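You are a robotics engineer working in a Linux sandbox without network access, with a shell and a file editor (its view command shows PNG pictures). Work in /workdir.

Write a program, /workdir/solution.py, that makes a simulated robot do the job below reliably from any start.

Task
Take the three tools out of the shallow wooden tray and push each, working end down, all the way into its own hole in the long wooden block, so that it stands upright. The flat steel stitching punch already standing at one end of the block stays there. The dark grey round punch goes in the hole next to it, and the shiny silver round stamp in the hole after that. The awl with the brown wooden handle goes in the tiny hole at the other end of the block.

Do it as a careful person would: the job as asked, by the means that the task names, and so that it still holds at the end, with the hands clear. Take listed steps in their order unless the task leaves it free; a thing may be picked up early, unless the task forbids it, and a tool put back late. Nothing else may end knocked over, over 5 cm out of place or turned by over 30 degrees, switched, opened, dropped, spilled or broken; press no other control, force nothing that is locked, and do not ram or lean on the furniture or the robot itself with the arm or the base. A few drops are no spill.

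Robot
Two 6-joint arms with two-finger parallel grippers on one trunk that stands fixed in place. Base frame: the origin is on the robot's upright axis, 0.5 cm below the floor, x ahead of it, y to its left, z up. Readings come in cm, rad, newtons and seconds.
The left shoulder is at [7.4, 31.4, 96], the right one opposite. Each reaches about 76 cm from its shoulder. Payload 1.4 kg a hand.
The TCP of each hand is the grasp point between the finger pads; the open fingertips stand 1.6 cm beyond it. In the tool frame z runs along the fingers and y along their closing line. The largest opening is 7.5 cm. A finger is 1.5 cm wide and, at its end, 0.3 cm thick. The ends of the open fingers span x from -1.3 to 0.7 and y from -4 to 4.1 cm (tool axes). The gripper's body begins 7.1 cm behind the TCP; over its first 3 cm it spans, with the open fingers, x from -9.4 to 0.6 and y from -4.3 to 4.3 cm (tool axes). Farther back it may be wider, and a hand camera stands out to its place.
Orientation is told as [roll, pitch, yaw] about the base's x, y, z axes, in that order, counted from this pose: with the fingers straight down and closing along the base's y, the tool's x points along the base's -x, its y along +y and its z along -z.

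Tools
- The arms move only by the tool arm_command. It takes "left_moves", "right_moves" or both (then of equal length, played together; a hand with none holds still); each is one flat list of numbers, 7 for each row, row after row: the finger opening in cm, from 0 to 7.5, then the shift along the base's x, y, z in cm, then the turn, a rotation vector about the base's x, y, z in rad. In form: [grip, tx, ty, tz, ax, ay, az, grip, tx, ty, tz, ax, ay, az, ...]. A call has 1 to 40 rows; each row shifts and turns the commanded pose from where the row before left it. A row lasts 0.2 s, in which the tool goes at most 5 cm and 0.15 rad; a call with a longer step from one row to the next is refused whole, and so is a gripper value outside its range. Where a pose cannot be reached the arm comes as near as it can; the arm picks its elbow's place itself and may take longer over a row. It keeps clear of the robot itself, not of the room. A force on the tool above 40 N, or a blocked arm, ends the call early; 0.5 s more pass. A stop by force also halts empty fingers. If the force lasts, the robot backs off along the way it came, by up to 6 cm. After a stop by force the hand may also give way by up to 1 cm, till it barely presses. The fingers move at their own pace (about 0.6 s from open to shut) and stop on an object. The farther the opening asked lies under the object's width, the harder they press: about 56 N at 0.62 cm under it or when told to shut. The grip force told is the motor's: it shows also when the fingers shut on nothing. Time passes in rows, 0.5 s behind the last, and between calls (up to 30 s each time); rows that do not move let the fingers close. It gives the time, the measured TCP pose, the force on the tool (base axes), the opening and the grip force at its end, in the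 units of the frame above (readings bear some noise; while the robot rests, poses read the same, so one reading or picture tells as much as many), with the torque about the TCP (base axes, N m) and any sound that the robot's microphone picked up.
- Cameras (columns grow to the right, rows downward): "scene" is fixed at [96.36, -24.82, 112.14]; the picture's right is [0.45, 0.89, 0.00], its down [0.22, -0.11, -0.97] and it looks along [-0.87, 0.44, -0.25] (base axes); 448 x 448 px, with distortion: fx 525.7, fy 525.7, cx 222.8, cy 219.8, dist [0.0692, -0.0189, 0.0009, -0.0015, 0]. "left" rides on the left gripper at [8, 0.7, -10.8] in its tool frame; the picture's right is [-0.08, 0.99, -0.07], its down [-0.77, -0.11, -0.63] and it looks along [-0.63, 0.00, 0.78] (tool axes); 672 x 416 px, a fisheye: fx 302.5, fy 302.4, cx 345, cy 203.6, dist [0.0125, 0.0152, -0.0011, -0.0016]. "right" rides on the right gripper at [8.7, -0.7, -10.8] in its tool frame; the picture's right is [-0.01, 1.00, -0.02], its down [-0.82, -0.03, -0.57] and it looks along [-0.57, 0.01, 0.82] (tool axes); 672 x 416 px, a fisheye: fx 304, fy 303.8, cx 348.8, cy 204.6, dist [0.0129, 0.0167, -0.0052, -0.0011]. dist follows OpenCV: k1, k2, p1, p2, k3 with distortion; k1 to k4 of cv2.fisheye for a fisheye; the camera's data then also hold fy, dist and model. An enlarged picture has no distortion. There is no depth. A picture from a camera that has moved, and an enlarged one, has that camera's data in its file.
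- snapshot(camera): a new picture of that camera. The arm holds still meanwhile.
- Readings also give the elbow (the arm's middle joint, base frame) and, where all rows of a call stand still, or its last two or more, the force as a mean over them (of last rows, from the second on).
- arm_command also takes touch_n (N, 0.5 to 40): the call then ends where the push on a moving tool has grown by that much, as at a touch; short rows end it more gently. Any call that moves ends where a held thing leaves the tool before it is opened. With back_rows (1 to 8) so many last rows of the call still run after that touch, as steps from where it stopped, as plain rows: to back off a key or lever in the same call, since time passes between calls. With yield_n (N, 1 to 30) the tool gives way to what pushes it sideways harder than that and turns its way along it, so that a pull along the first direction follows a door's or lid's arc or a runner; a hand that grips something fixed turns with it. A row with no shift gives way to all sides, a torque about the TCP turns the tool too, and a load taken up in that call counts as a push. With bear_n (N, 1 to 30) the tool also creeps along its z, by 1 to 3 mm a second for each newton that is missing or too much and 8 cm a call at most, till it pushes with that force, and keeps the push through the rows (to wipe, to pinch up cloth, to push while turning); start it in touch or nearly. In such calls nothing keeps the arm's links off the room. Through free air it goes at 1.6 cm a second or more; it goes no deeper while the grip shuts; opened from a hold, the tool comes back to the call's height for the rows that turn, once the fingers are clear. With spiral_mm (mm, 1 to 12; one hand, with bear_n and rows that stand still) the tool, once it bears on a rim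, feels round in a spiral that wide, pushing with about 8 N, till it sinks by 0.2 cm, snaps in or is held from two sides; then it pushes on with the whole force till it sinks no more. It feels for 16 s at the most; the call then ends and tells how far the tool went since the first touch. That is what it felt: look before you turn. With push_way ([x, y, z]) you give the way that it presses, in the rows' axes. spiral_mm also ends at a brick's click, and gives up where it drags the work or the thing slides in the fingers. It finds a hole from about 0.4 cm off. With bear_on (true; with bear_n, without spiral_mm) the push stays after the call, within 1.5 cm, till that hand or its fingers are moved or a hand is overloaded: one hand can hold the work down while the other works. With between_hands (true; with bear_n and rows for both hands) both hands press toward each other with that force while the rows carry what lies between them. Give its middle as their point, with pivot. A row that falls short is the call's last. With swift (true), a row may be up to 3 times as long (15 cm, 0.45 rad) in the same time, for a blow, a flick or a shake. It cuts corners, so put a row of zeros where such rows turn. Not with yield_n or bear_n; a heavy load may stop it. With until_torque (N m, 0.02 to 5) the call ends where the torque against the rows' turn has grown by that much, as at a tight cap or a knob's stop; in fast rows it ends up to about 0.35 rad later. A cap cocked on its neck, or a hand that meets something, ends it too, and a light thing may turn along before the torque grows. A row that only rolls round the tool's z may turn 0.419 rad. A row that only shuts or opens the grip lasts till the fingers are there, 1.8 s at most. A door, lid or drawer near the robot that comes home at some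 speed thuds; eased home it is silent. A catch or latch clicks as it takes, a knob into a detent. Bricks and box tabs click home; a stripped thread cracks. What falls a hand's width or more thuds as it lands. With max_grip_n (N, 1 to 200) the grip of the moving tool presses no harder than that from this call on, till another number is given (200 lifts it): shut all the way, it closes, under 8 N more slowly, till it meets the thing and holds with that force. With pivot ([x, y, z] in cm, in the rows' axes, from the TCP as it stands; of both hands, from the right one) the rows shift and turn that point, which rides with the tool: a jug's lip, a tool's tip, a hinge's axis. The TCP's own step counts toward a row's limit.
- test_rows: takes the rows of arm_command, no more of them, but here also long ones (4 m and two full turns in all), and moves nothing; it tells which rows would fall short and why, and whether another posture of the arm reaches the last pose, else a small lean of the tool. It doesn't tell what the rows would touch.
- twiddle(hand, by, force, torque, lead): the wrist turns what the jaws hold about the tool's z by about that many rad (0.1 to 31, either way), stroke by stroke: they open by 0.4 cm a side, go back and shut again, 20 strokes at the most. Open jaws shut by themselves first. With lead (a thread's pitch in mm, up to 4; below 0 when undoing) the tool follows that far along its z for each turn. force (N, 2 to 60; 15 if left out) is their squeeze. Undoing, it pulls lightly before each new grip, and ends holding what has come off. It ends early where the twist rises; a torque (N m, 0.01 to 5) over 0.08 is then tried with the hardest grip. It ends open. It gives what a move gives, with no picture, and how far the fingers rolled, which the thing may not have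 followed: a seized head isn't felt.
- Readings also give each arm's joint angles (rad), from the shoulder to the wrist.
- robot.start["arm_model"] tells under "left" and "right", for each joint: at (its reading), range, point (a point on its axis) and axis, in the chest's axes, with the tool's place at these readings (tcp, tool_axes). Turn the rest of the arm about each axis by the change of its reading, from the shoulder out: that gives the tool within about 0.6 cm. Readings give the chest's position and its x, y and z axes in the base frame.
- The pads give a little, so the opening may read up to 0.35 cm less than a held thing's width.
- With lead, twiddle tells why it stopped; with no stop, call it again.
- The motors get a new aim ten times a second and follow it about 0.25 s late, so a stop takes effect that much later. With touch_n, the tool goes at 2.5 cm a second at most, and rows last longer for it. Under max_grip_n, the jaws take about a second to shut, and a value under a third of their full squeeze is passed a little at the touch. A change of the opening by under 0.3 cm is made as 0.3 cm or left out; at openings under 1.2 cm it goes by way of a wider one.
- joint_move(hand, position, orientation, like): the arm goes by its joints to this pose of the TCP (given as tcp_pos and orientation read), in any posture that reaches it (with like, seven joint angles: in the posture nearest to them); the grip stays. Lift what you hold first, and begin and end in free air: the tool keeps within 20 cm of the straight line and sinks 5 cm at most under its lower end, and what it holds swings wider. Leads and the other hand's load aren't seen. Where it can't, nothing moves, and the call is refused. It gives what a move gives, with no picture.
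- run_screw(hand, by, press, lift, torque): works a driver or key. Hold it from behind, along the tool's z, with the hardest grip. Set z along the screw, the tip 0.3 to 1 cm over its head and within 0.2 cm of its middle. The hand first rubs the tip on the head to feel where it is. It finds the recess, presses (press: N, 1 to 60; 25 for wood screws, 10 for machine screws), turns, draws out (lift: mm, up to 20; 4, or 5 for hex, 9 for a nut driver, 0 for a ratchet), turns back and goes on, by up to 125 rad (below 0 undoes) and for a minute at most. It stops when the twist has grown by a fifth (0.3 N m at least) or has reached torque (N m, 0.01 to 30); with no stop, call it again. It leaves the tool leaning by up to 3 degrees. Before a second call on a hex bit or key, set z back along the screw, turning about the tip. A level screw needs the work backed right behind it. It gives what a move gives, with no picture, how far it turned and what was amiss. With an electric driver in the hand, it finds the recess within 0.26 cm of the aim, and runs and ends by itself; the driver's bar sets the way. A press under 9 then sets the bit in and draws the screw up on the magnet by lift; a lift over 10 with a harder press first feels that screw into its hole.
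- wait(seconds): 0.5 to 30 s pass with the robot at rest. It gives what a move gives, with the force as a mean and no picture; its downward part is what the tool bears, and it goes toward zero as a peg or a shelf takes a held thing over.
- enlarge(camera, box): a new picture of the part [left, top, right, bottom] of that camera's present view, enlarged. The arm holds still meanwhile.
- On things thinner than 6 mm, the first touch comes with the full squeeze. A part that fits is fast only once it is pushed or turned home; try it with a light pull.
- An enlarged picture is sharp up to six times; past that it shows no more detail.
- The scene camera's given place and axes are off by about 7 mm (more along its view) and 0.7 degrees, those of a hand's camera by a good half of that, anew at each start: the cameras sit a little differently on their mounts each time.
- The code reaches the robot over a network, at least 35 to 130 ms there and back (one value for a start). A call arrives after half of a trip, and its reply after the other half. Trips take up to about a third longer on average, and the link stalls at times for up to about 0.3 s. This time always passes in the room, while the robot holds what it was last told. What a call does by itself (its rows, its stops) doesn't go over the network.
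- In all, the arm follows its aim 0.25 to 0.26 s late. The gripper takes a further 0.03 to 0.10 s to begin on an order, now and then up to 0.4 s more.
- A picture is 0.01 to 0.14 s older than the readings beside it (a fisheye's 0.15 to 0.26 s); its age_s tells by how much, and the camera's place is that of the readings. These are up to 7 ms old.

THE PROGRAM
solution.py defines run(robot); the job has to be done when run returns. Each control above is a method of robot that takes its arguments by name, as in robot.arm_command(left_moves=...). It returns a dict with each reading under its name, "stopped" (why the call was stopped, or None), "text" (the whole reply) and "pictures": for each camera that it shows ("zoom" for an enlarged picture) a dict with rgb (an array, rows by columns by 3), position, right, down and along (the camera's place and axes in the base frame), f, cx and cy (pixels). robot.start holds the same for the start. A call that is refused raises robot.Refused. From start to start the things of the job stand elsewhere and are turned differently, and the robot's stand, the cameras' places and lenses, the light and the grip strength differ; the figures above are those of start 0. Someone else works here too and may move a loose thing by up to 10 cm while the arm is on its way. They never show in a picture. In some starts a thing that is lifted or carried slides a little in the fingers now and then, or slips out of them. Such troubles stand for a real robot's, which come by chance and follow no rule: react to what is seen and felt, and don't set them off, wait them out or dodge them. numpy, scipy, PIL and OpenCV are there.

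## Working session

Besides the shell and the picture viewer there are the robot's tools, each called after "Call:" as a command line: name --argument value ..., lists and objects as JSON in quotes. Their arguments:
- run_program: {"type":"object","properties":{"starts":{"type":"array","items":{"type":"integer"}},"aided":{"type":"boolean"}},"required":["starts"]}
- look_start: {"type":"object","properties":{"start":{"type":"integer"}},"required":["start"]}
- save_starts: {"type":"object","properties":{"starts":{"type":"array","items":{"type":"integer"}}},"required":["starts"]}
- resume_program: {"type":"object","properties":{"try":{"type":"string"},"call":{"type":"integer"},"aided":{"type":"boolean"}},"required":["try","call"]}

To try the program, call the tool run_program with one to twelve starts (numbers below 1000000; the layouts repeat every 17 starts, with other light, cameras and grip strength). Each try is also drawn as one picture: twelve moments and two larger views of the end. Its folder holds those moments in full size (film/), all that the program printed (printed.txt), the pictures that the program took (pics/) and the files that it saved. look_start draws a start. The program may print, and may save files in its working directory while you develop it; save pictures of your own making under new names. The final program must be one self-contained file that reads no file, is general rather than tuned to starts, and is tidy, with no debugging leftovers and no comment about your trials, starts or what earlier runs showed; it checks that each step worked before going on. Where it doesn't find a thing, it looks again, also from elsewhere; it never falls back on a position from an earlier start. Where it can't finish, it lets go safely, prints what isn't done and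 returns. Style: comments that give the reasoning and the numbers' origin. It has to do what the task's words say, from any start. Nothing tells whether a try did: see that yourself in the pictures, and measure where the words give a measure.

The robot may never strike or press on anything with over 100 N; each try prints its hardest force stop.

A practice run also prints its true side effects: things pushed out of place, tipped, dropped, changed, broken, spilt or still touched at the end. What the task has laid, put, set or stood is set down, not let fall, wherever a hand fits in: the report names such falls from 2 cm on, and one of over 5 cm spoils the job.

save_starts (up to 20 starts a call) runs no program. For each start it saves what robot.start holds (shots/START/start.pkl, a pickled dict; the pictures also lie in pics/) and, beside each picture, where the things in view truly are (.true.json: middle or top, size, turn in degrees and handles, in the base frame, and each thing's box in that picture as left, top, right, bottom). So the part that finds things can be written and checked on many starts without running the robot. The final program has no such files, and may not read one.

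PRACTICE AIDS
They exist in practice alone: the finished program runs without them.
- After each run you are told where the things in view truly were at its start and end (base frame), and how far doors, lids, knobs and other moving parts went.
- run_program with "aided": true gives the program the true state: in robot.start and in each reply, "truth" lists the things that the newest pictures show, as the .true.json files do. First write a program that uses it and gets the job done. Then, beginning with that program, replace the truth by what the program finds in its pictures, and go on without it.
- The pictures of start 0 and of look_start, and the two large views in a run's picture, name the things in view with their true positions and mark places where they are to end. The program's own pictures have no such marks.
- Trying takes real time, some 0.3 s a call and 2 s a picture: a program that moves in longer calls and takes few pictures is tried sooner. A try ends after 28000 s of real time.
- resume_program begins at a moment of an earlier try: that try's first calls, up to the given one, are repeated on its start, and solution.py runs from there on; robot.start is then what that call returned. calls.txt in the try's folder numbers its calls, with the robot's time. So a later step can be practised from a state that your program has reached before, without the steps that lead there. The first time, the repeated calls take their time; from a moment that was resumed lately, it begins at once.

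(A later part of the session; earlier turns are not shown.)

View /workdir/dev/m.png

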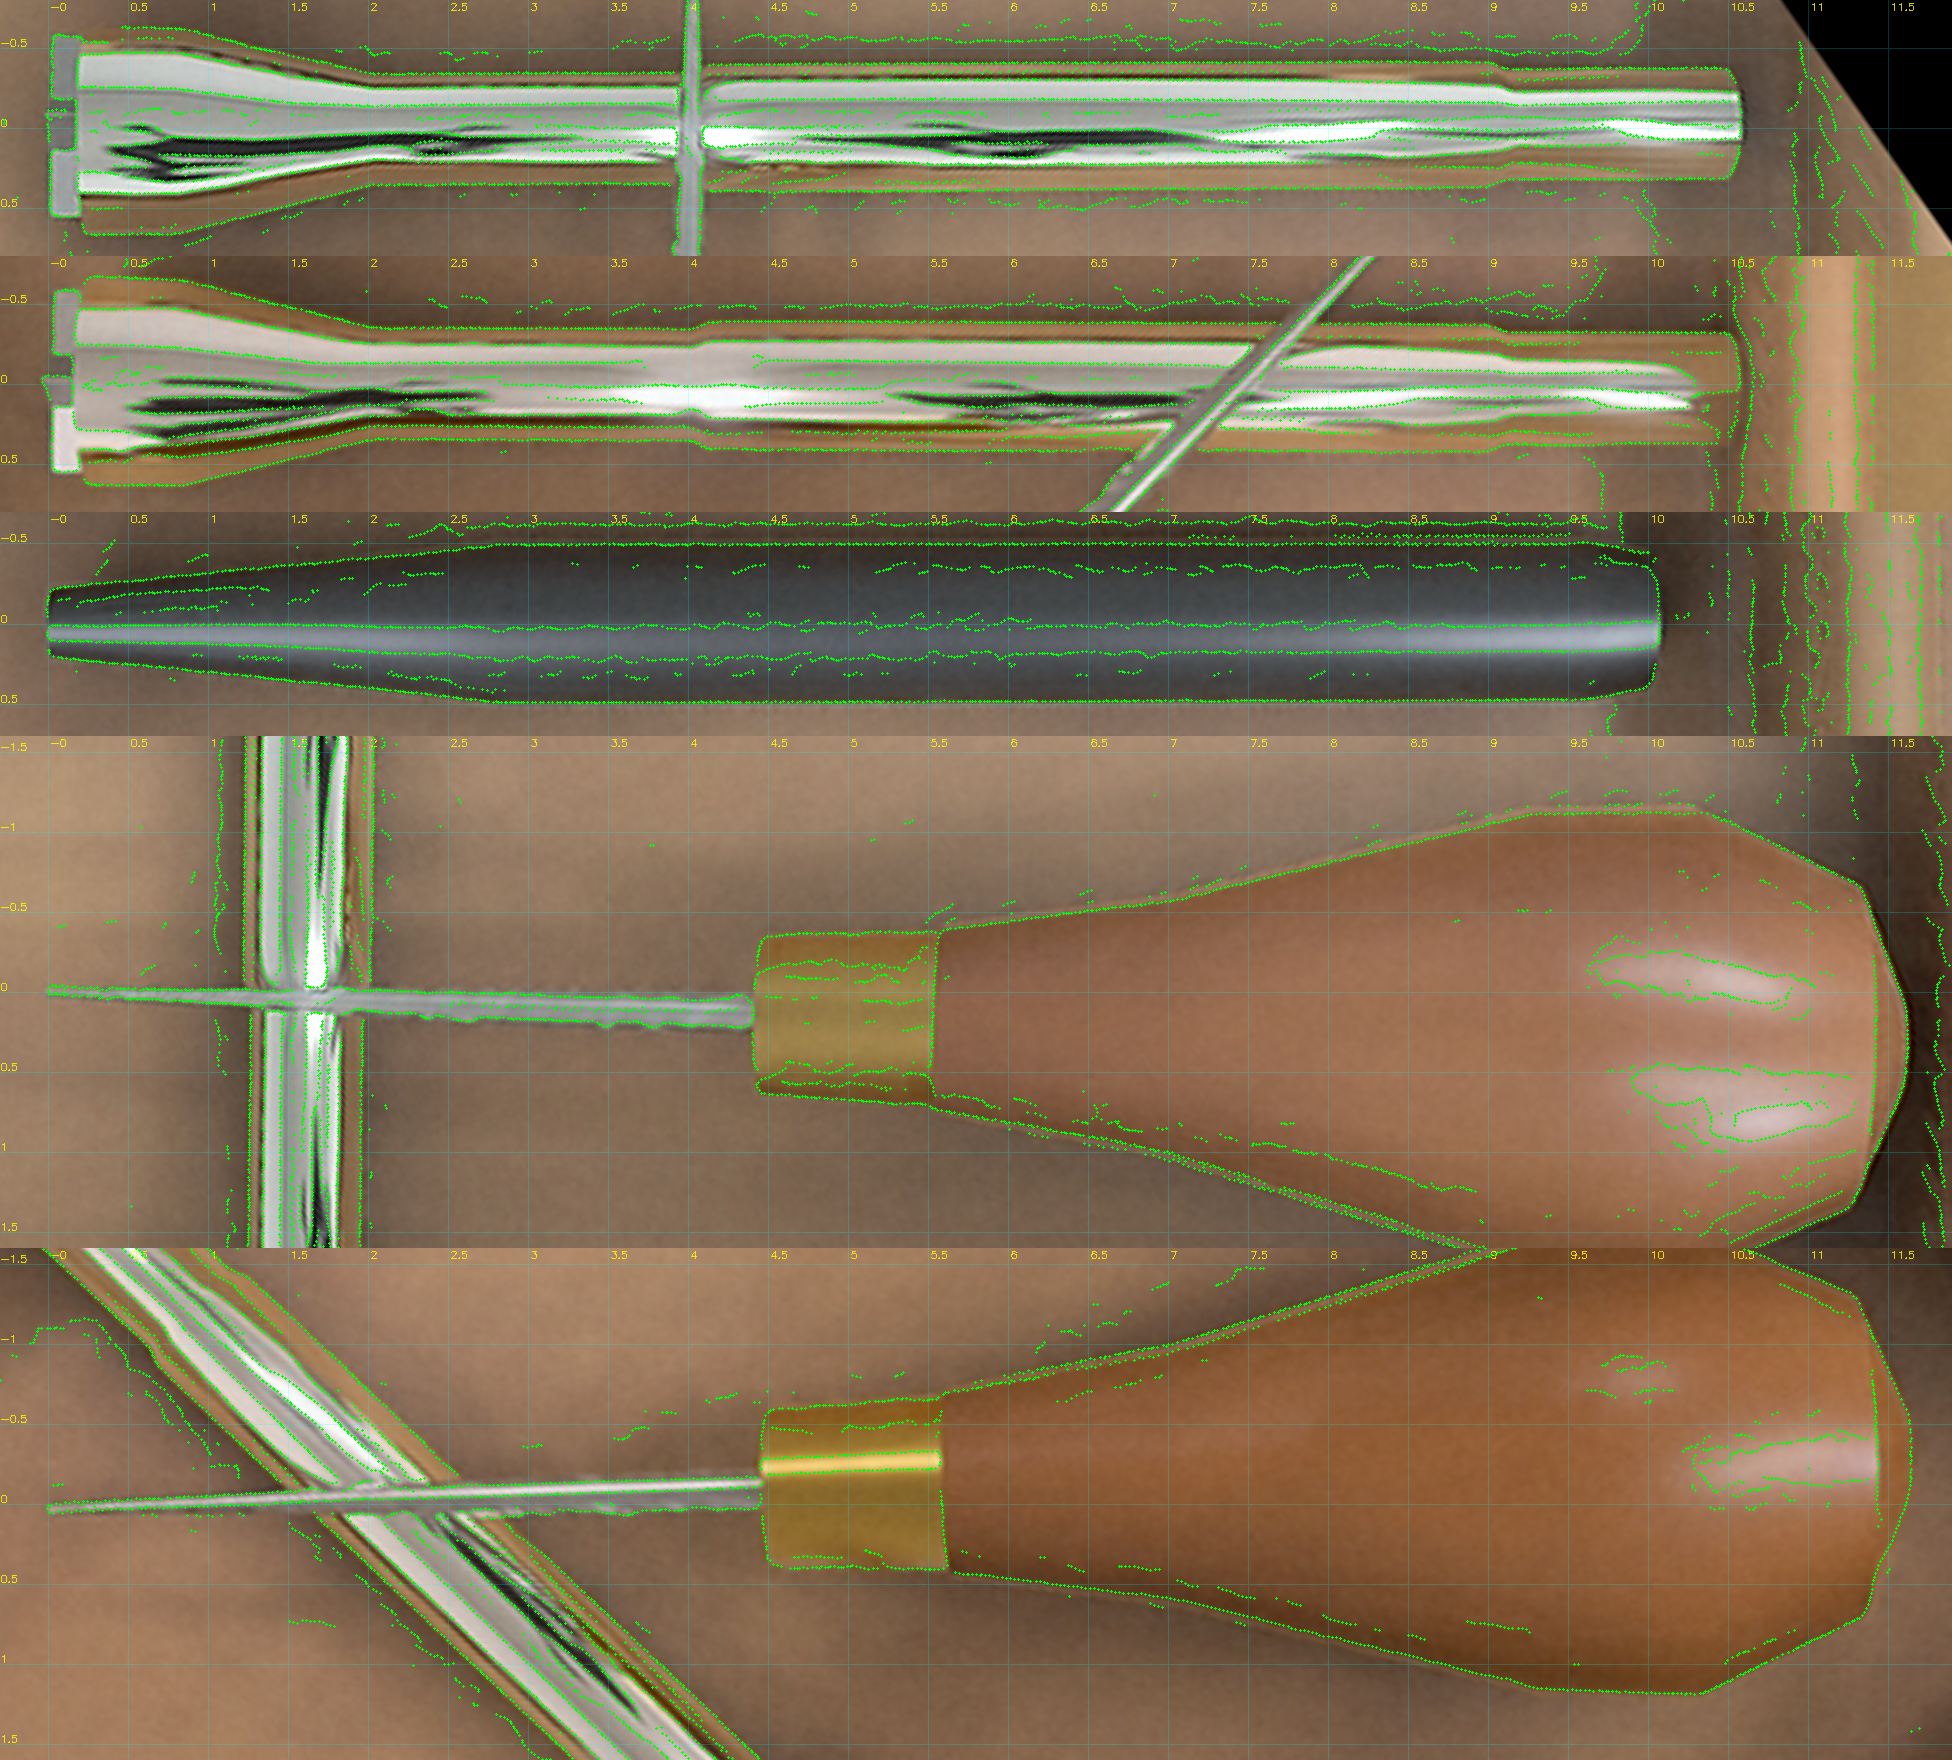

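```bash
cd /workdir && ls . src dev runs | head -100 && wc -l src/* dev/*.py && cat dev/build.sh dev/rec.py && cat src/a_head.py src/b_things.py
```

```text
.:
dev
pics
runs
shots
solution.py
src
start0

dev:
base0.py
build.sh
e1.py
e2.py
e3.py
e4.py
e5.py
feas.py
fing0.py
fing1.py
holes0.py
kin0.py
lg.py
lib.py
m.png
m_left.png
m_right.png
m_scene.png
mont.py
prof0.py
rec.py
summ.py
t1.py
t2.py
t3.py
t4.py
t5.out
t5.py
t6.py
t7.py

runs:
002_start2
003_start2
004_start2
004_start29
006_start0
006_start12
006_start13
006_start3
006_start4
006_start6
006_start7
006_start8
007_start0
007_start12
007_start2
007_start3
007_start4
007_start6
007_start7
007_start8
008_start0
008_start2
008_start4
009_start0
009_start1

src:
a_head.py
b_things.py
c_vision.py
d_arm.py
e_job.py
  100 src/a_head.py
  125 src/b_things.py
  255 src/c_vision.py
  160 src/d_arm.py
  397 src/e_job.py
  103 dev/base0.py
   48 dev/e1.py
   19 dev/e2.py
   32 dev/e3.py
   21 dev/e4.py
    9 dev/e5.py
   31 dev/feas.py
   16 dev/fing0.py
   29 dev/fing1.py
   57 dev/holes0.py
   21 dev/kin0.py
    4 dev/lg.py
   50 dev/lib.py
   14 dev/mont.py
   13 dev/prof0.py
   39 dev/rec.py
   10 dev/summ.py
   11 dev/t1.py
   23 dev/t2.py
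    7 dev/t3.py
   11 dev/t4.py
   27 dev/t5.py
   13 dev/t6.py
   20 dev/t7.py
 1665 total
cd /workdir && cat src/[a-y]_*.py dev/rec.py > solution.py && python -c "import ast;ast.parse(open('solution.py').read())" && wc -l solution.py

# ---- development harness (not part of the final program)
import json as _json, builtins as _b, time as _time
np.set_printoptions(suppress=True,precision=2,linewidth=200)
def log(*a):
    with open('log.txt','a') as f: _b.print(*[round(x,2) if isinstance(x,(float,np.floating)) else x for x in a],file=f)
class Rec:
    def __init__(s,robot):
        s.r=robot; s.start=robot.start; s.Refused=robot.Refused; s.n=0; s.last=robot.start; s.truth={t['name']:t for t in robot.start.get('truth',[])}
    def __getattr__(s,name):
        def call(**kw):
            r=getattr(s.r,name)(**kw); s.n+=1
            if 'left_tcp_pos' in r: s.last=r
            if name=='enlarge': _looks[0]+=1; s.truth.update({t['name']:t for t in r.get('truth',[])})
            d={k:v for k,v in s.last.items() if k.startswith(('left_','right_','time'))}
            d.update(n=s.n,call=name,kw=kw,stopped=r.get('stopped'))
            if name in('enlarge','snapshot'): d['truth']=r.get('truth')
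            else:
                extra=[l for l in r['text'].split('\n') if not l.startswith(('left_','right_','chest','time_s','truth')) and 'joints allow' not in l]
                if r['stopped'] or extra: log('   !!',s.n,r['stopped'],extra)
            with open('rec.txt','a') as f: f.write(_json.dumps(d,default=lambda o:np.asarray(o).tolist())+'\n')
            return r
        return call
_TN={'awl':'scratch awl','round stamp':'star stamp','round punch':'round hole punch'}
_HN={'awl':'awl hole','round stamp':'star stamp hole','round punch':'round hole punch hole'}
def truly(robot,tool):
    t,h=robot.truth.get(_TN[tool.name]),robot.truth.get(_HN[tool.name])
    if not t or not h: return ''
    return f"TRUE c-h {np.array(t['centre'])-h['top']-[0,0,3.2+tool.length/2]} tilt {t['tilt']}"
_shown=[0]
def show(view,*items):
    im=np.ascontiguousarray(view.rgb.astype(np.uint8))
    for sh,pose,part in items:
        px,n=view.drawn(pose,*view.outline(sh,pose,0.12,part)); b=view.pull(px,n,1.2,sh.signed)[1]
        for p,bb in zip(px,b): cv2.circle(im,tuple(np.clip(p*8,-1e5,1e5).round().astype(int).tolist()),9,(0,255,0) if bb>0.4 else (255,0,255),-1,cv2.LINE_AA,3)
    _shown[0]+=1; cv2.imwrite(f'ov{_shown[0]:03d}.jpg',im[::-1,::-1,::-1])
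    with open('fits.txt','a') as f: f.write(_json.dumps(dict(ov=_shown[0],look=_looks[0],eye=view.eye.tolist(),items=[(getattr(sh,'name','block'),pose[0].tolist(),pose[1].tolist(),part and [float(x) for x in part]) for sh,pose,part in items]))+'\n')
    log(f'      [ov{_shown[0]:03d}]')
_looks=[0]
"""Stand the awl, the stamp and the round punch in their holes of the tool block.

The wrists cannot turn a lying tool upright in one grasp, and one arm seldom
reaches both tray and block. So one hand lifts a tool near its middle, the other
takes it over at its rear end and lowers it into its hole, and the first watches
from the side. The arms' readings are off by up to a centimetre and some degrees
while the holes leave 2 mm of play, so every fine move is made from what a hand's
own camera sees: known outlines are fitted to the edges in enlarged pictures.

Lengths are in cm, angles in rad. A pose is a pair (place, matrix of axes).
"""
import itertools

import cv2
import numpy as np
from scipy.spatial import cKDTree
from scipy.spatial.distance import cdist
from scipy.spatial.transform import Rotation

DEG = np.pi / 180
UP = np.array([0.0, 0.0, 1.0])


# ------------------------------------------------------------------ geometry

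def unit(v):
    v = np.asarray(v, float)
    return v / (np.linalg.norm(v, axis=-1, keepdims=True) + 1e-12)


def rot(vector):
    return Rotation.from_rotvec(vector).as_matrix()


def rotvec(matrix):
    return Rotation.from_matrix(matrix).as_rotvec()


def heading(angle):
    return np.array([np.cos(angle), np.sin(angle), 0.0])


def azimuth(v):
    return np.arctan2(v[..., 1], v[..., 0])


def across(v, axis):
    """The part of v at right angles to the unit vector axis."""
    return v - (v @ axis) * axis


def turn_between(a, b):
    """Rotation vector of the shortest turn from direction a to direction b."""
    normal = np.cross(a, b)
    return unit(normal) * np.arctan2(np.linalg.norm(normal), a @ b)


def frame(x, z):
    """Axes with this x, and z as near to the given one as it can be."""
    x = unit(x)
    z = unit(across(z, x))
    return np.column_stack([x, np.cross(z, x), z])


def compose(a, b):
    """The pose b, given in the frame of a (which may be a stack of poses)."""
    return a[0] + a[1] @ b[0], a[1] @ b[1]


def inverse(a):
    return -a[1].T @ a[0], a[1].T


def placed(pose, points):
    return pose[0] + np.asarray(points, float) @ pose[1].T


def turned_about(pose, point, vector):
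    turn = rot(vector)
    return point + turn @ (pose[0] - point), turn @ pose[1]


def shifted(pose, by):
    return pose[0] + by, pose[1]


def backed(pose, by):
    """The pose moved by a vector in its own axes."""
    return compose(pose, (np.asarray(by, float), np.eye(3)))


def balls(centres, radii):
    return np.column_stack([centres, np.broadcast_to(radii, len(centres))])


def gap_between(some, others):
    """The least distance between two sets of balls."""
    return (cdist(some[:, :3], others[:, :3]) - some[:, 3:] - others[:, 3]).min()


# -------------------------------------------------------------------- shapes
# All shapes were measured in enlarged pictures. An outline is a list of points
# with their tangents, in the thing's own frame, as seen from the place `eye`.

def traced(lines, step):
    """An outline along these lines of corner points."""
    points, tangents = [], []
    for line in lines:
        way = np.r_[0, np.cumsum(np.linalg.norm(np.diff(line, axis=0), axis=1))]
        at = np.linspace(0, way[-1], max(10, int(way[-1] / step)), endpoint=False)
        here, ahead = (np.column_stack([np.interp(w, way, c) for c in line.T]) for w in (at, at + 0.01))
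        points.append(here)
        tangents.append(unit(ahead - here))
    return np.vstack(points), np.vstack(tangents)


class Tool:
    """A round tool. Its frame has the origin at the working end, x to the rear."""

    signed = False      # it may be lighter or darker than what lies behind it

    def __init__(self, name, hole, profile, rims, front_grip, rear_grip):
        self.name, self.hole = name, hole
        self.stations, self.radii = np.array(profile, float).T
        self.length = self.stations[-1]
        self.rims = rims
        self.front_grip, self.rear_grip = front_grip, rear_grip

    def radius(self, station):
        return np.interp(station, self.stations, self.radii)

    def at(self, pose, station):
        return pose[0] + np.multiply.outer(station, pose[1][:, 0])

    def balls(self, pose):
        stations = np.linspace(0, self.length - 0.5, 12)
        return balls(self.at(pose, stations), self.radius(stations))

    def outline(self, eye, step, part=None):
        first, last = part or (0.0, self.length)
        s = np.arange(first + step / 2, last, step)
        r = self.radius(s)
        slope = (self.radius(s + 1e-3) - self.radius(s - 1e-3)) / 2e-3
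        away = max(np.hypot(eye[1], eye[2]), 1e-6)
        axis = np.array([1.0, 0, 0])
        near = np.array([0, eye[1], eye[2]]) / away
        side = np.cross(axis, near)
        # On the outline the surface's normal is at right angles to the line of sight.
        cos = (r + slope * (eye[0] - s)) / away
        seen = np.abs(cos) < 0.9
        s, r, slope, cos = (a[seen, None] for a in (s, r, slope, cos))
        points, tangents = [], []
        for sign in (-1, 1):
            out = cos * near + sign * np.sqrt(1 - cos ** 2) * side
            points.append(s * axis + r * out)
            tangents.append(axis + slope * out)
        # Of a rim, the far half is outline where its face shows, else the near half.
        for station, radius, faces in self.rims:
            if first <= station <= last:
                half = -near if (eye[0] - station) * faces > 0 else near
                a = np.linspace(-1, 1, max(3, int(2.5 * radius / step)))[:, None]
                points.append(station * axis + radius * (np.cos(a) * half + np.sin(a) * side))
                tangents.append(np.cos(a) * side - np.sin(a) * half)
        return np.vstack(points), np.vstack(tangents)


# Profiles are (distance from the working end, radius); rims add the way they face.
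AWL = Tool("awl", 0,
           [(0, .03), (4.35, .09), (4.36, .48), (5.4, .48), (5.41, .54), (6.8, .8), (9.1, 1.36),
            (9.9, 1.42), (10.4, 1.3), (11.1, .98), (11.5, .7)],
           [(0, .03, -1), (4.36, .48, -1), (4.36, .48, 1), (11.5, .7, 1)], 4.7, 9.6)
STAMP = Tool("round stamp", 1,
             [(0, .5), (.15, .5), (.16, .6), (.9, .6), (2.1, .35), (9, .36), (9.1, .33), (10.5, .33)],
             [(.16, .6, -1), (10.5, .33, 1)], 3.5, 9.1)
PUNCH = Tool("round punch", 2,
             [(0, .21), (2.7, .5), (9.6, .5), (10, .45)],
             [(0, .21, -1), (10, .45, 1)], 3.4, 8.7)
TOOLS = (AWL, STAMP, PUNCH)


class Block:
    """The openings in the block's top. Its frame has the origin in the middle of
    that face, x toward the stitching punch and z up."""

    signed = True       # an opening is always darker than the wood around it
    SIZE = np.array([20.0, 5.5, 4.0])
    DEPTH = 3.2
    # Place along x, length, width, corner radii at the -x and the +x side.
    HOLES = [(-7.2, .55, .55, .23, .13), (-2.4, 1.55, 1.55, .66, .38),
             (2.4, 1.35, 1.35, .58, .33), (7.2, 2.0, 1.05, .42, .3)]
    # The last one is turned like the stitching punch in it: it only tells the ends apart.
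    EXACT = (0, 1, 2)
    PLACES = np.array([(hole[0], 0, 0) for hole in HOLES])

    def outline(self, eye, step, part=None):
        a = np.linspace(0, 2 * np.pi, 97) + 0.01
        out = np.column_stack([np.cos(a), np.sin(a), 0 * a])
        rings = []
        for index in part:
            x, length, width, *radii = self.HOLES[index]
            r = np.where(out[:, :1] < 0, *radii)
            rings.append([x, 0, 0] + np.sign(out) * ([length / 2, width / 2, 0] - r) + r * out)
        return traced(rings, step)


BLOCK = Block()


class Fingers:
    """The wide open fingers as their own camera sees them, in the tool frame."""

    signed = True       # black plastic
    # Along the outer front edge, over the tip and back along the inner rear edge;
    # y counts from the pad.
    EDGE = np.array([(.55, .92, -1.8), (.55, .63, -.9), (.55, .33, 1.2), (.5, .21, 1.56), (.5, .05, 1.56),
                     (.3, .02, 1.6), (-.5, .02, 1.6), (-2.1, .05, .1)])

    def __init__(self, gap):
        self.gap = gap

    def outline(self, eye, step, part=None):
        edge = self.EDGE + [0, self.gap / 2, 0]
        return traced([edge, edge[::-1] * [1, -1, 1]], step)
```

```bash
cd /workdir && cat src/c_vision.py
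```

```text
# -------------------------------------------------------------------- vision

class View:
    """An enlarged picture (so without distortion) with its camera and its edges."""

    def __init__(self, picture, shift=0.0):
        self.rgb = np.asarray(picture["rgb"], np.float32)
        self.eye = np.asarray(picture["position"], float) + shift
        self.axes = frame(picture["right"], np.asarray(picture["along"], float))
        self.f = picture["f"]
        self.centre = np.array([picture["cx"], picture["cy"]])
        self.size = np.array(self.rgb.shape[1::-1])
        self._find_edges()

    def _find_edges(self):
        """Colour edges to a fraction of a pixel. Their weight levels off at a few
        times the picture's own grain: the outline of the mirror-like stamp against
        wood is faint, and has to count as much as the highlights inside it."""
        smooth = cv2.GaussianBlur(self.rgb, (0, 0), 0.8)
        gx, gy = (cv2.Scharr(smooth, cv2.CV_32F, *d) / 32 for d in ((1, 0), (0, 1)))
        xx, yy, xy = (gx * gx).sum(2), (gy * gy).sum(2), (gx * gy).sum(2)
        size = np.sqrt((xx + yy + np.hypot(xx - yy, 2 * xy)) / 2)
        angle = np.arctan2(*(cv2.GaussianBlur(a, (0, 0), 0.8) for a in (2 * xy, xx - yy))) / 2
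        nx, ny = np.cos(angle), np.sin(angle)
        v, u = np.indices(size.shape, np.float32)
        before, after = (cv2.remap(size, u + k * nx, v + k * ny, cv2.INTER_LINEAR) for k in (-1, 1))
        grain = max(np.percentile(size, 35), 0.5)
        # Sharpening leaves a faint echo beside each strong edge; drop those.
        strongest = cv2.dilate(size, np.ones((5, 5), np.uint8))
        ridge = (size >= before) & (size > after) & (size > 2.5 * grain) & (size > 0.2 * strongest)
        size, before, after = size[ridge], before[ridge], after[ridge]
        normal = np.column_stack([nx[ridge], ny[ridge]])
        offset = (after - before) / (2 * (2 * size - before - after))
        lighter = gx[ridge].sum(1) * normal[:, 0] + gy[ridge].sum(1) * normal[:, 1]
        self.edges = np.column_stack([u[ridge], v[ridge]]) + normal * offset[:, None]
        self.normals = np.where(lighter[:, None] < 0, -normal, normal)   # dark to light
        self.weights = size ** 2 / (size ** 2 + (4 * grain) ** 2)
        self.tree = cKDTree(self.edges)

    def pixels(self, points):
        local = (np.asarray(points, float) - self.eye) @ self.axes
        return self.centre + self.f * local[..., :2] / np.maximum(local[..., 2:], 0.1)

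    def on_plane(self, pixels, plane):
        """Where these pixels' rays meet the xy plane of the pose `plane`, in its frame."""
        rays = np.column_stack([(pixels - self.centre) / self.f, np.ones(len(pixels))])
        rays = rays @ self.axes.T @ plane[1]
        eye = placed(inverse(plane), self.eye)
        far = -eye[2] / np.where(np.abs(rays[:, 2:]) < 1e-6, 1e-6, rays[:, 2:])
        return eye[:2] + rays[:, :2] * np.where(far > 0, far, 1e4)

    def inside(self, pixels):
        return np.all((pixels > 2) & (pixels < self.size - 3), axis=-1)

    def colours(self, points):
        u, v = np.clip(self.pixels(points).round(), 0, self.size - 1).astype(int).T
        return self.rgb[v, u]

    def drawn(self, pose, points, tangents):
        """An outline's pixels and its normals in the picture."""
        pixels = self.pixels(placed(pose, points))
        way = unit(self.pixels(placed(pose, points + 0.01 * tangents)) - pixels)
        return pixels, np.column_stack([-way[:, 1], way[:, 0]])

    def outline(self, shape, pose, step, part):
        return shape.outline(placed(inverse(pose), self.eye), step, part)

    def pull(self, pixels, normals, blur, signed):
        """For each outline point: how far along its normal the best edge near it
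        lies (pixels), and how well that edge backs it (0 to 1)."""
        far, near = self.tree.query(pixels, k=10, distance_upper_bound=2.5 * blur + 1)
        found = np.isfinite(far)
        near = np.where(found, near, 0)
        offset = np.einsum("nki,ni->nk", self.edges[near] - pixels[:, None], normals)
        agree = np.einsum("nki,ni->nk", self.normals[near], normals)
        agree = np.clip(((agree if signed else np.abs(agree)) - 0.85) / 0.12, 0, 1)
        backing = found * agree * self.weights[near] * np.exp(-0.5 * (offset / blur) ** 2)
        best = np.arange(len(pixels)), backing.argmax(1)
        return offset[best], backing[best]

    def support(self, shape, pose, part=None):
        """The share of an outline that has an edge within about a pixel."""
        drawn = self.drawn(pose, *self.outline(shape, pose, 0.08, part))
        return float(self.pull(*drawn, 1.2, shape.signed)[1].mean())


class Chart:
    """A view's edges, cast on a plane and sorted by direction, so that an outline
    can be tried at all shifts within `reach` of the plane's origin at once."""

    WAYS = 24

    def __init__(self, view, plane, reach, margin, cell, signed):
        self.view, self.plane, self.cell = view, plane, cell
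        self.ways = self.WAYS if signed else self.WAYS // 2
        self.reach = np.ceil(np.broadcast_to(reach, 2) / cell).astype(int)
        self.margin = int(margin / cell)
        size = 2 * (self.reach + self.margin) + 1
        places, ways = self._cast(view.edges, view.normals)
        cells = (places / cell).round().astype(int) + size // 2
        on = np.all((cells >= 0) & (cells < size), axis=1)
        cells, ways, weights = cells[on], ways[on], view.weights[on]
        maps = np.zeros((self.ways, *size), np.float32)
        for step in (-1, 0, 1):
            way = ways.round() + step
            share = weights * np.clip(1.7 - np.abs(way - ways), 0, 1)
            np.maximum.at(maps, (way.astype(int) % self.ways, *cells.T), share)
        spread = np.ones((3, 3), np.uint8)
        for layer in maps:
            wide = cv2.dilate(layer, spread)
            layer[:] = np.maximum(np.maximum(layer, 0.9 * wide), 0.5 * cv2.dilate(wide, spread))
            layer -= 0.5 * cv2.blur(layer, (21, 21))    # clutter backs any outline a little
        self.windows = np.lib.stride_tricks.sliding_window_view(
            (100 * maps).astype(np.int8), 2 * self.reach + 1, axis=(1, 2))

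    def _cast(self, pixels, normals):
        places = self.view.on_plane(pixels, self.plane)
        way = self.view.on_plane(pixels + normals[:, ::-1] * [0.5, -0.5], self.plane) - places
        return places, np.arctan2(way[:, 1], way[:, 0]) * self.WAYS / (2 * np.pi)

    def scores(self, shape, pose, part=None, scale=1.0):
        """How well the shape's outline is backed at each shift from this pose."""
        outline = self.view.outline(shape, pose, 3 * self.cell, part)
        places, ways = self._cast(*self.view.drawn(pose, *outline))
        cells = np.clip((scale * places / self.cell).round().astype(int) + self.margin, 0, 2 * self.margin)
        hits = self.windows[ways.round().astype(int) % self.ways, cells[:, 0], cells[:, 1]]
        return hits.sum(0, dtype=np.int16).astype(np.float32) / (100 * len(hits))

    def peak(self, scores):
        """The best score and its shift in the base frame."""
        at = np.unravel_index(scores.argmax(), scores.shape)
        return float(scores[at]), self.plane[1][:, :2] @ ((np.array(at) - self.reach) * self.cell)


def fit(shape, pose, sights, slack=1.0, tilt=0.1, blurs=(3, 2, 2, 1.5, 1.5, 1, 1, 1)):
    """Draw a pose onto the edges of one or more views (Gauss-Newton).

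    A sight is (view, link, part): link leads from the pose's frame to the view's.
    slack (cm) and tilt (rad) tell how far off the pose may be; they decide what the
    pictures leave open. Outline points count as good to a pixel: single ones are
    better, but their errors are not independent."""
    prior = np.diag(1 / np.repeat([slack, tilt], 3) ** 2)
    moved, pivot = np.zeros(6), None
    for blur in blurs:
        matrix, vector = prior.copy(), -prior @ moved
        for view, link, part in sights:
            seen = compose(link, pose)
            points, tangents = view.outline(shape, seen, 0.08, part)
            pivot = points.mean(0) if pivot is None else pivot
            pixels, normals = view.drawn(seen, points, tangents)
            offset, backing = view.pull(pixels, normals, blur, shape.signed)
            # Pixels along the normal for each cm that a point moves, in the shape's axes.
            slope = np.column_stack([((view.pixels(placed(seen, points + 0.01 * e)) - pixels) * normals).sum(1)
                                     for e in np.eye(3)]) / 0.01
            rows = np.hstack([slope, np.cross(points - pivot, slope)])
            matrix += rows.T @ (rows * backing[:, None])
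            vector += rows.T @ (offset * backing)
        step = np.linalg.solve(matrix, vector)
        moved += step
        turn = rot(step[3:])
        pose = compose(pose, (pivot + step[:3] - turn @ pivot, turn))
    return pose


SAME = (np.zeros(3), np.eye(3))


def seek(view, shape, pose, part, reach, swing, depth):
    """The best backed pose near a guess: shifted across the line of sight by up to
    `reach`, turned about it by up to `swing`, and nearer or farther by up to `depth`."""
    points = placed(pose, view.outline(shape, pose, 0.3, part)[0])
    middle = (points.min(0) + points.max(0)) / 2
    size, distance = np.linalg.norm(points - middle, axis=1).max(), np.linalg.norm(view.eye - middle)
    toward = (view.eye - middle) / distance
    cell = max(2 * distance / view.f, reach / 50)
    chart = Chart(view, (middle, frame(across(view.axes[:, 0], toward), toward)), reach, 1.5 * size, cell, shape.signed)
    step = 2.5 * cell / size

    def steps(limit):
        return step * np.arange(-round(limit / step), round(limit / step) + 1)

    best = (-np.inf, pose)
    for angle, scale in itertools.product(steps(swing), 1 + steps(depth / distance)):
        turned = turned_about(pose, middle, angle * toward)
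        score, shift = chart.peak(chart.scores(shape, turned, part, scale))
        if score > best[0]:
            best = score, (turned[0] - middle + view.eye + (middle + shift - view.eye) / scale, turned[1])
    return best[1]


def looks_like(view, tool, pose):
    """Tell the tools from wooden things and from each other by colour. Against the
    wood beside it, steel has far more blue for its red, whatever the light."""
    s = np.linspace(6, 9.5, 15) if tool is AWL else np.linspace(1, 7.5, 25)
    side = unit(np.cross(pose[1][:, 0], pose[0] - view.eye))
    middle = pose[0] + s[:, None] * pose[1][:, 0]
    width = tool.radius(s)[:, None] * side
    own = view.colours(np.vstack([middle + k * width for k in (-.6, -.3, 0, .3, .6)])) + 5
    beside = view.colours(np.vstack([middle + k * (width + 0.7 * side) for k in (-1, 1)])) + 5
    blue = np.median(own[:, 2] / own[:, 0]) / np.median(beside[:, 2] / beside[:, 0])
    green = np.median(own[:, 1] / own[:, 0])
    light = np.percentile(own[:, 0], 70) / np.median(beside[:, 0])
    return blue, green, light


def find_lying(view, tool, middle, reach, cell):
    """The best pose of a tool lying level within `reach` of this place of its middle."""
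    chart = Chart(view, (middle, np.eye(3)), reach, 7.5, cell, False)
    found = []
    for angle in np.linspace(0, 2 * np.pi, int(14 / cell), endpoint=False):    # a cell and a bit at the ends
        pose = middle - tool.length / 2 * heading(angle), frame(heading(angle), UP)
        score, shift = chart.peak(chart.scores(tool, pose))
        found.append((score, (pose[0] + shift, pose[1])))
    scores = np.array([score for score, _ in found])
    peaks = np.flatnonzero((scores >= np.roll(scores, 1)) & (scores >= np.roll(scores, -1)))
    fits = [fit(tool, found[i][1], [(view, SAME, None)], blurs=(4, 3, 3, 2, 2, 1.5, 1.5, 1, 1))
            for i in sorted(peaks, key=lambda i: -scores[i])[:4] if scores[i] > 0.25]
    return sorted([(view.support(tool, pose), pose) for pose in fits], key=lambda f: -f[0])


def find_block(view, middle, reach, angles):
    """The block's pose and its support, sought within `reach` of this middle.

    Each opening is sought by itself; then the four are put together in a row, with
    some give, since the plane's height and tilt are only roughly known."""
    cell = max(0.04, np.max(reach) / 350)
    chart = Chart(view, (middle, np.eye(3)), np.asarray(reach) + 8.0, 1.5, cell, True)
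    places = Block.PLACES[:, 0]
    give = np.ones((2 * int(0.22 / cell) + 1,) * 2, np.uint8)
    best = (-np.inf,)
    for group in np.array_split(angles, int(np.ptp(angles) / (30 * DEG)) + 1):
        axes = frame(heading(group.mean()), UP)
        maps = [chart.scores(BLOCK, (middle - x * axes[:, 0], axes), [i]) for i, x in enumerate(places)]
        loose = [cv2.dilate(m, give)[::2, ::2] for m in maps]
        for angle, scale in itertools.product(group, np.arange(0.88, 1.13, 0.03)):
            steps = (scale * places[:, None] * heading(angle)[:2] / (2 * cell)).round().astype(int)
            total = sum(np.roll(m, -step, (0, 1)) for m, step in zip(loose, steps))
            at = np.unravel_index(total.argmax(), total.shape)
            if total[at] > best[0]:
                best = total[at], 2 * (steps + at), maps
    spots, trust = [], []
    for at, scores in zip(*best[1:]):
        near = np.zeros_like(scores)
        near[tuple(slice(max(k - len(give) // 2 - 1, 0), max(k + len(give) // 2 + 2, 0)) for k in at)] = 1
        score, shift = chart.peak(near * scores)
        spots.append(middle + shift)
        trust.append(max(score - 0.2, 1e-3))
    way, centre = np.polyfit(places, np.array(spots), 1, w=trust)
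    # A row that seems too long is nearer than the plane.
    scale = np.clip(np.linalg.norm(way), 0.85, 1.15)
    pose = view.eye + (centre - view.eye) / scale, frame(heading(azimuth(way)), UP)
    pose = fit(BLOCK, pose, [(view, SAME, Block.EXACT)], blurs=(4, 3, 2, 1.5, 1, 1, 0.7, 0.7))
    return view.support(BLOCK, pose, Block.EXACT), pose
```

```bash
cd /workdir && cat src/d_arm.py
```

```text
# ---------------------------------------------------------------------- arms

class Trouble(Exception):
    """A step has not worked; the text tells what was seen or felt."""


class Arm:
    """One arm with its gripper and its camera.

    The link lengths and joint ranges are those of robot.start["arm_model"]. The
    joints: a swivel, three hinges in one upright plane, a sideways swing, a roll."""

    UPPER, FORE, BEND, WRIST = 26.4, 25.225, 0.2403, 7.4
    LOW = np.array([-2.0, -1.536, 0.40, -1.536, -1.536, -2.059])
    HIGH = np.array([2.0, 2.059, 3.054, 1.536, 1.536, 2.059])
    # How far friction keeps each joint behind its command. These are the lower ends
    # of what the readings show, so that making up for them never overshoots.
    LAG = np.array([3.0, 10.0, 6.0, 3.0, 3.5, 3.0]) / 1000

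    def __init__(self, robot, name):
        self.robot, self.name = robot, name
        self.base = np.array([6.0, 30.0 if name == "left" else -30.0, 96.0])
        self.opening = 7.5
        self.lag = np.zeros(6)
        self.tool = self.held = None        # what it holds, and that thing's pose in the hand
        self.read(robot.start)
        self.lens = robot.start["pictures"][name]
        axes = frame(self.lens["right"], np.asarray(self.lens["along"], float))
        self.mount = compose(inverse(self.pose), (np.asarray(self.lens["position"], float), axes))
        self.mount_error = np.zeros(3)

    def read(self, reply):
        turn = Rotation.from_euler("xyz", reply[self.name + "_orientation"]).as_matrix()
        self.pose = np.array(reply[self.name + "_tcp_pos"], float), turn @ np.diag([-1.0, 1, -1])
        self.gap = reply[self.name + "_finger_gap"]

    def chain(self, q):
        """The elbow's place, the wrist hinge's, the swing motor's, and the tool's pose."""
        out = heading(q[0])
        upper, fore, last, ahead = (np.sin(a) * out + np.cos(a) * UP for a in (
            q[1], q[1] + q[2] - self.BEND, q[1:4].sum(), q[1:4].sum() + np.pi / 2))
        z = np.cos(q[4]) * last + np.sin(q[4]) * heading(q[0] + np.pi / 2)
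        x = np.cos(q[5]) * ahead + np.sin(q[5]) * np.cross(z, ahead)
        elbow = self.base + 2 * out + self.UPPER * upper
        hinge = elbow + self.FORE * fore
        wrist = hinge + self.WRIST * last
        return elbow, hinge, wrist - 6.5 * ahead, (wrist + 4.4 * x + 16.63 * z, frame(x, z))

    def pose_at(self, q):
        return self.chain(q)[-1]

    def joints(self, pose):
        """The joint angles for a pose, or for a stack of poses."""
        x, y, z = np.moveaxis(pose[1], -1, 0)
        wrist = pose[0] - 4.4 * x - 16.63 * z - self.base
        out = unit(wrist * [1, 1, 0])
        pitch = np.arctan2((z * out).sum(-1), z[..., 2]) % (2 * np.pi)
        swing = np.arcsin(np.clip((z * np.cross(UP, out)).sum(-1), -1, 1))
        ahead = np.cos(pitch)[..., None] * out - np.sin(pitch)[..., None] * UP
        roll = np.arctan2(-(ahead * y).sum(-1), (ahead * x).sum(-1))
        far = (wrist * out).sum(-1) - 2 - self.WRIST * np.sin(pitch)
        high = wrist[..., 2] - self.WRIST * np.cos(pitch)
        cos = (far ** 2 + high ** 2 - self.UPPER ** 2 - self.FORE ** 2) / (2 * self.UPPER * self.FORE)
        elbow = np.arccos(np.clip(cos, -1, 1))      # too far gives a straight arm: out of range
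        lift = np.arctan2(far, high) - np.arctan2(self.FORE * np.sin(elbow),
                                                  self.UPPER + self.FORE * np.cos(elbow))
        elbow = elbow + self.BEND
        return np.stack([azimuth(out), lift, elbow, pitch - lift - elbow, swing, roll], -1)

    def room(self, pose):
        """How far the tightest joint is from the end of its range."""
        q = self.joints(pose)
        return np.minimum(q - self.LOW, self.HIGH - q).min(-1)

    def hand_balls(self, opening):
        """Balls (x, y, z, radius) that cover the hand, in the tool frame; fingers first."""
        edge = np.array([(.55, 2, -4.9), (.55, .6, -.9), (.4, .1, 1.4), (-.4, .1, 1.4), (-3.6, .6, -1.3),
                         (-9.4, 2, -4.8)]) + [0, opening / 2, 0]
        plate = np.array([(-.7, 3, -6.7), (-8.1, 3, -6.7), (-8.1, -3, -6.7), (-.7, -3, -6.7), (-.7, 3, -6.7)])
        return np.vstack([balls(traced([edge, edge * [1, -1, 1]], 1.0)[0], 0.3), balls(traced([plate], 1.8)[0], 1.6),
                          (-4.4, 0, -10, 3.3), (-4.4, 0, -13.5, 3.4), (-4.4, 0, -17, 3.8),     # motors
                          (1.5, 0, -11.7, 1.3), (5, 0, -11.7, 1.3), (8.9, 0, -11.7, 2.2)])     # camera

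    def balls(self, pose=None, opening=None):
        """Balls that cover the forearm, the hand and what it holds, in the base frame."""
        pose = pose or self.pose
        hand = self.hand_balls(opening or self.opening or self.gap)
        if self.tool:
            hand = np.vstack([hand, self.tool.balls(self.held)])
        elbow, hinge, motor, _ = self.chain(self.joints(pose))
        return np.vstack([balls(placed(pose, hand[:, :3]), hand[:, 3]),
                          balls(np.vstack([np.linspace(elbow, hinge, 6), motor]), 4.3)])

    def follow(self, path, pressing=False):
        """Go through these joint angles, one to a row. Each joint's command runs ahead
        by its lag, else a joint that turns back would stand still for up to a
        centimetre of the tool's way. Returns whether the way was free."""
        for first in range(0, len(path), 40):
            part = np.asarray(path[first:first + 40])
            now = self.joints(self.pose)
            ways = np.diff(part, axis=0, prepend=now[None]) * len(part)
            aims = np.vstack([now + self.lag, part + self.LAG * np.clip(ways / 0.002, -1, 1)])
            poses = [self.pose_at(q) for q in aims]
            rows = [[self.opening, *(b[0] - a[0]), *rotvec(b[1] @ a[1].T)] for a, b in zip(poses, poses[1:])]
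            reply = self.robot.arm_command(**{self.name + "_moves": np.ravel(rows).tolist()})
            self.read(reply)
            self.lag = aims[-1] - self.joints(self.pose)
            if reply["stopped"] or not pressing:      # in free air, any more than that is sag
                self.lag = np.clip(self.lag, -self.LAG, self.LAG)
            if reply["stopped"]:
                return False
        return True

    def straight(self, pose, step=2.0, pressing=False):
        """Move in a straight line, by so many cm a row."""
        place, axes = self.pose
        shift, turn = pose[0] - place, rotvec(pose[1] @ axes.T)
        rows = int(max(np.linalg.norm(shift) / step, np.linalg.norm(turn) / 0.1)) + 1
        shares = np.arange(1, rows + 1)[:, None] / rows
        return self.follow(self.joints((place + shares * shift, rot(shares * turn) @ axes)), pressing)

    def shift(self, by, step=2.0, pressing=False):
        return self.straight((self.pose[0] + by, self.pose[1]), step, pressing)

    def arc(self, start, goal):
        """Joint angles for a smooth swing. A straight line between far poses could
        leave the joints' ranges; this way cannot."""
        first, last = self.joints(start), self.joints(goal)
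        poses = [self.pose_at(q) for q in np.linspace(first, last, 9)]
        # Rows of 3.5 cm and 0.11 rad at most leave room for the lag within a row's limits.
        pace = max(max(np.linalg.norm(b[0] - a[0]) / 3.5, np.linalg.norm(rotvec(b[1] @ a[1].T)) / 0.11)
                   for a, b in zip(poses, poses[1:]))
        t = np.linspace(0, 1, int(12 * pace) + 3)[1:, None]
        return first + (last - first) * t * t * (3 - 2 * t)

    def grip(self, opening):
        self.opening = float(opening)
        self.read(self.robot.arm_command(**{self.name + "_moves": [self.opening] + [0.0] * 6}))

    def look(self, points, margin):
        """An enlarged picture of these points, with a margin in cm around them."""
        local = placed(inverse(compose(self.pose, self.mount)), np.atleast_2d(points))
        angles = np.arctan2(np.hypot(local[:, :1], local[:, 1:2]), local[:, 2:])
        pixels = [self.lens["cx"], self.lens["cy"]] + self.lens["f"] * angles * unit(local[:, :2])
        pad = self.lens["f"] * margin / np.linalg.norm(local, axis=1, keepdims=True)
        size = np.array(self.lens["rgb"].shape[1::-1])
        low, high = np.clip([(pixels - pad).min(0), (pixels + pad).max(0)], 0, size)
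        side = int(np.clip((high - low).max(), size[0] / 6, size[1]))     # sharp up to six times
        left, top = (int(a) for a in np.clip((low + high - side) / 2, 0, size - side))
        reply = self.robot.enlarge(camera=self.name, box=[left, top, left + side, top + side])
        return View(reply["pictures"]["zoom"], self.pose[1] @ self.mount_error)

    def viewpoint(self, target, bearing, dip, distance):
        """The hand's pose that shows the target in the half of the picture that the
        fingers leave free: 19 degrees off the camera's axis."""
        sight = np.cos(dip) * heading(bearing) - np.sin(dip) * UP
        camera = frame(np.cross(UP, sight), sight) @ rot([-19 * DEG, 0, 0])
        return compose((target - distance * sight, camera), inverse(self.mount))
```

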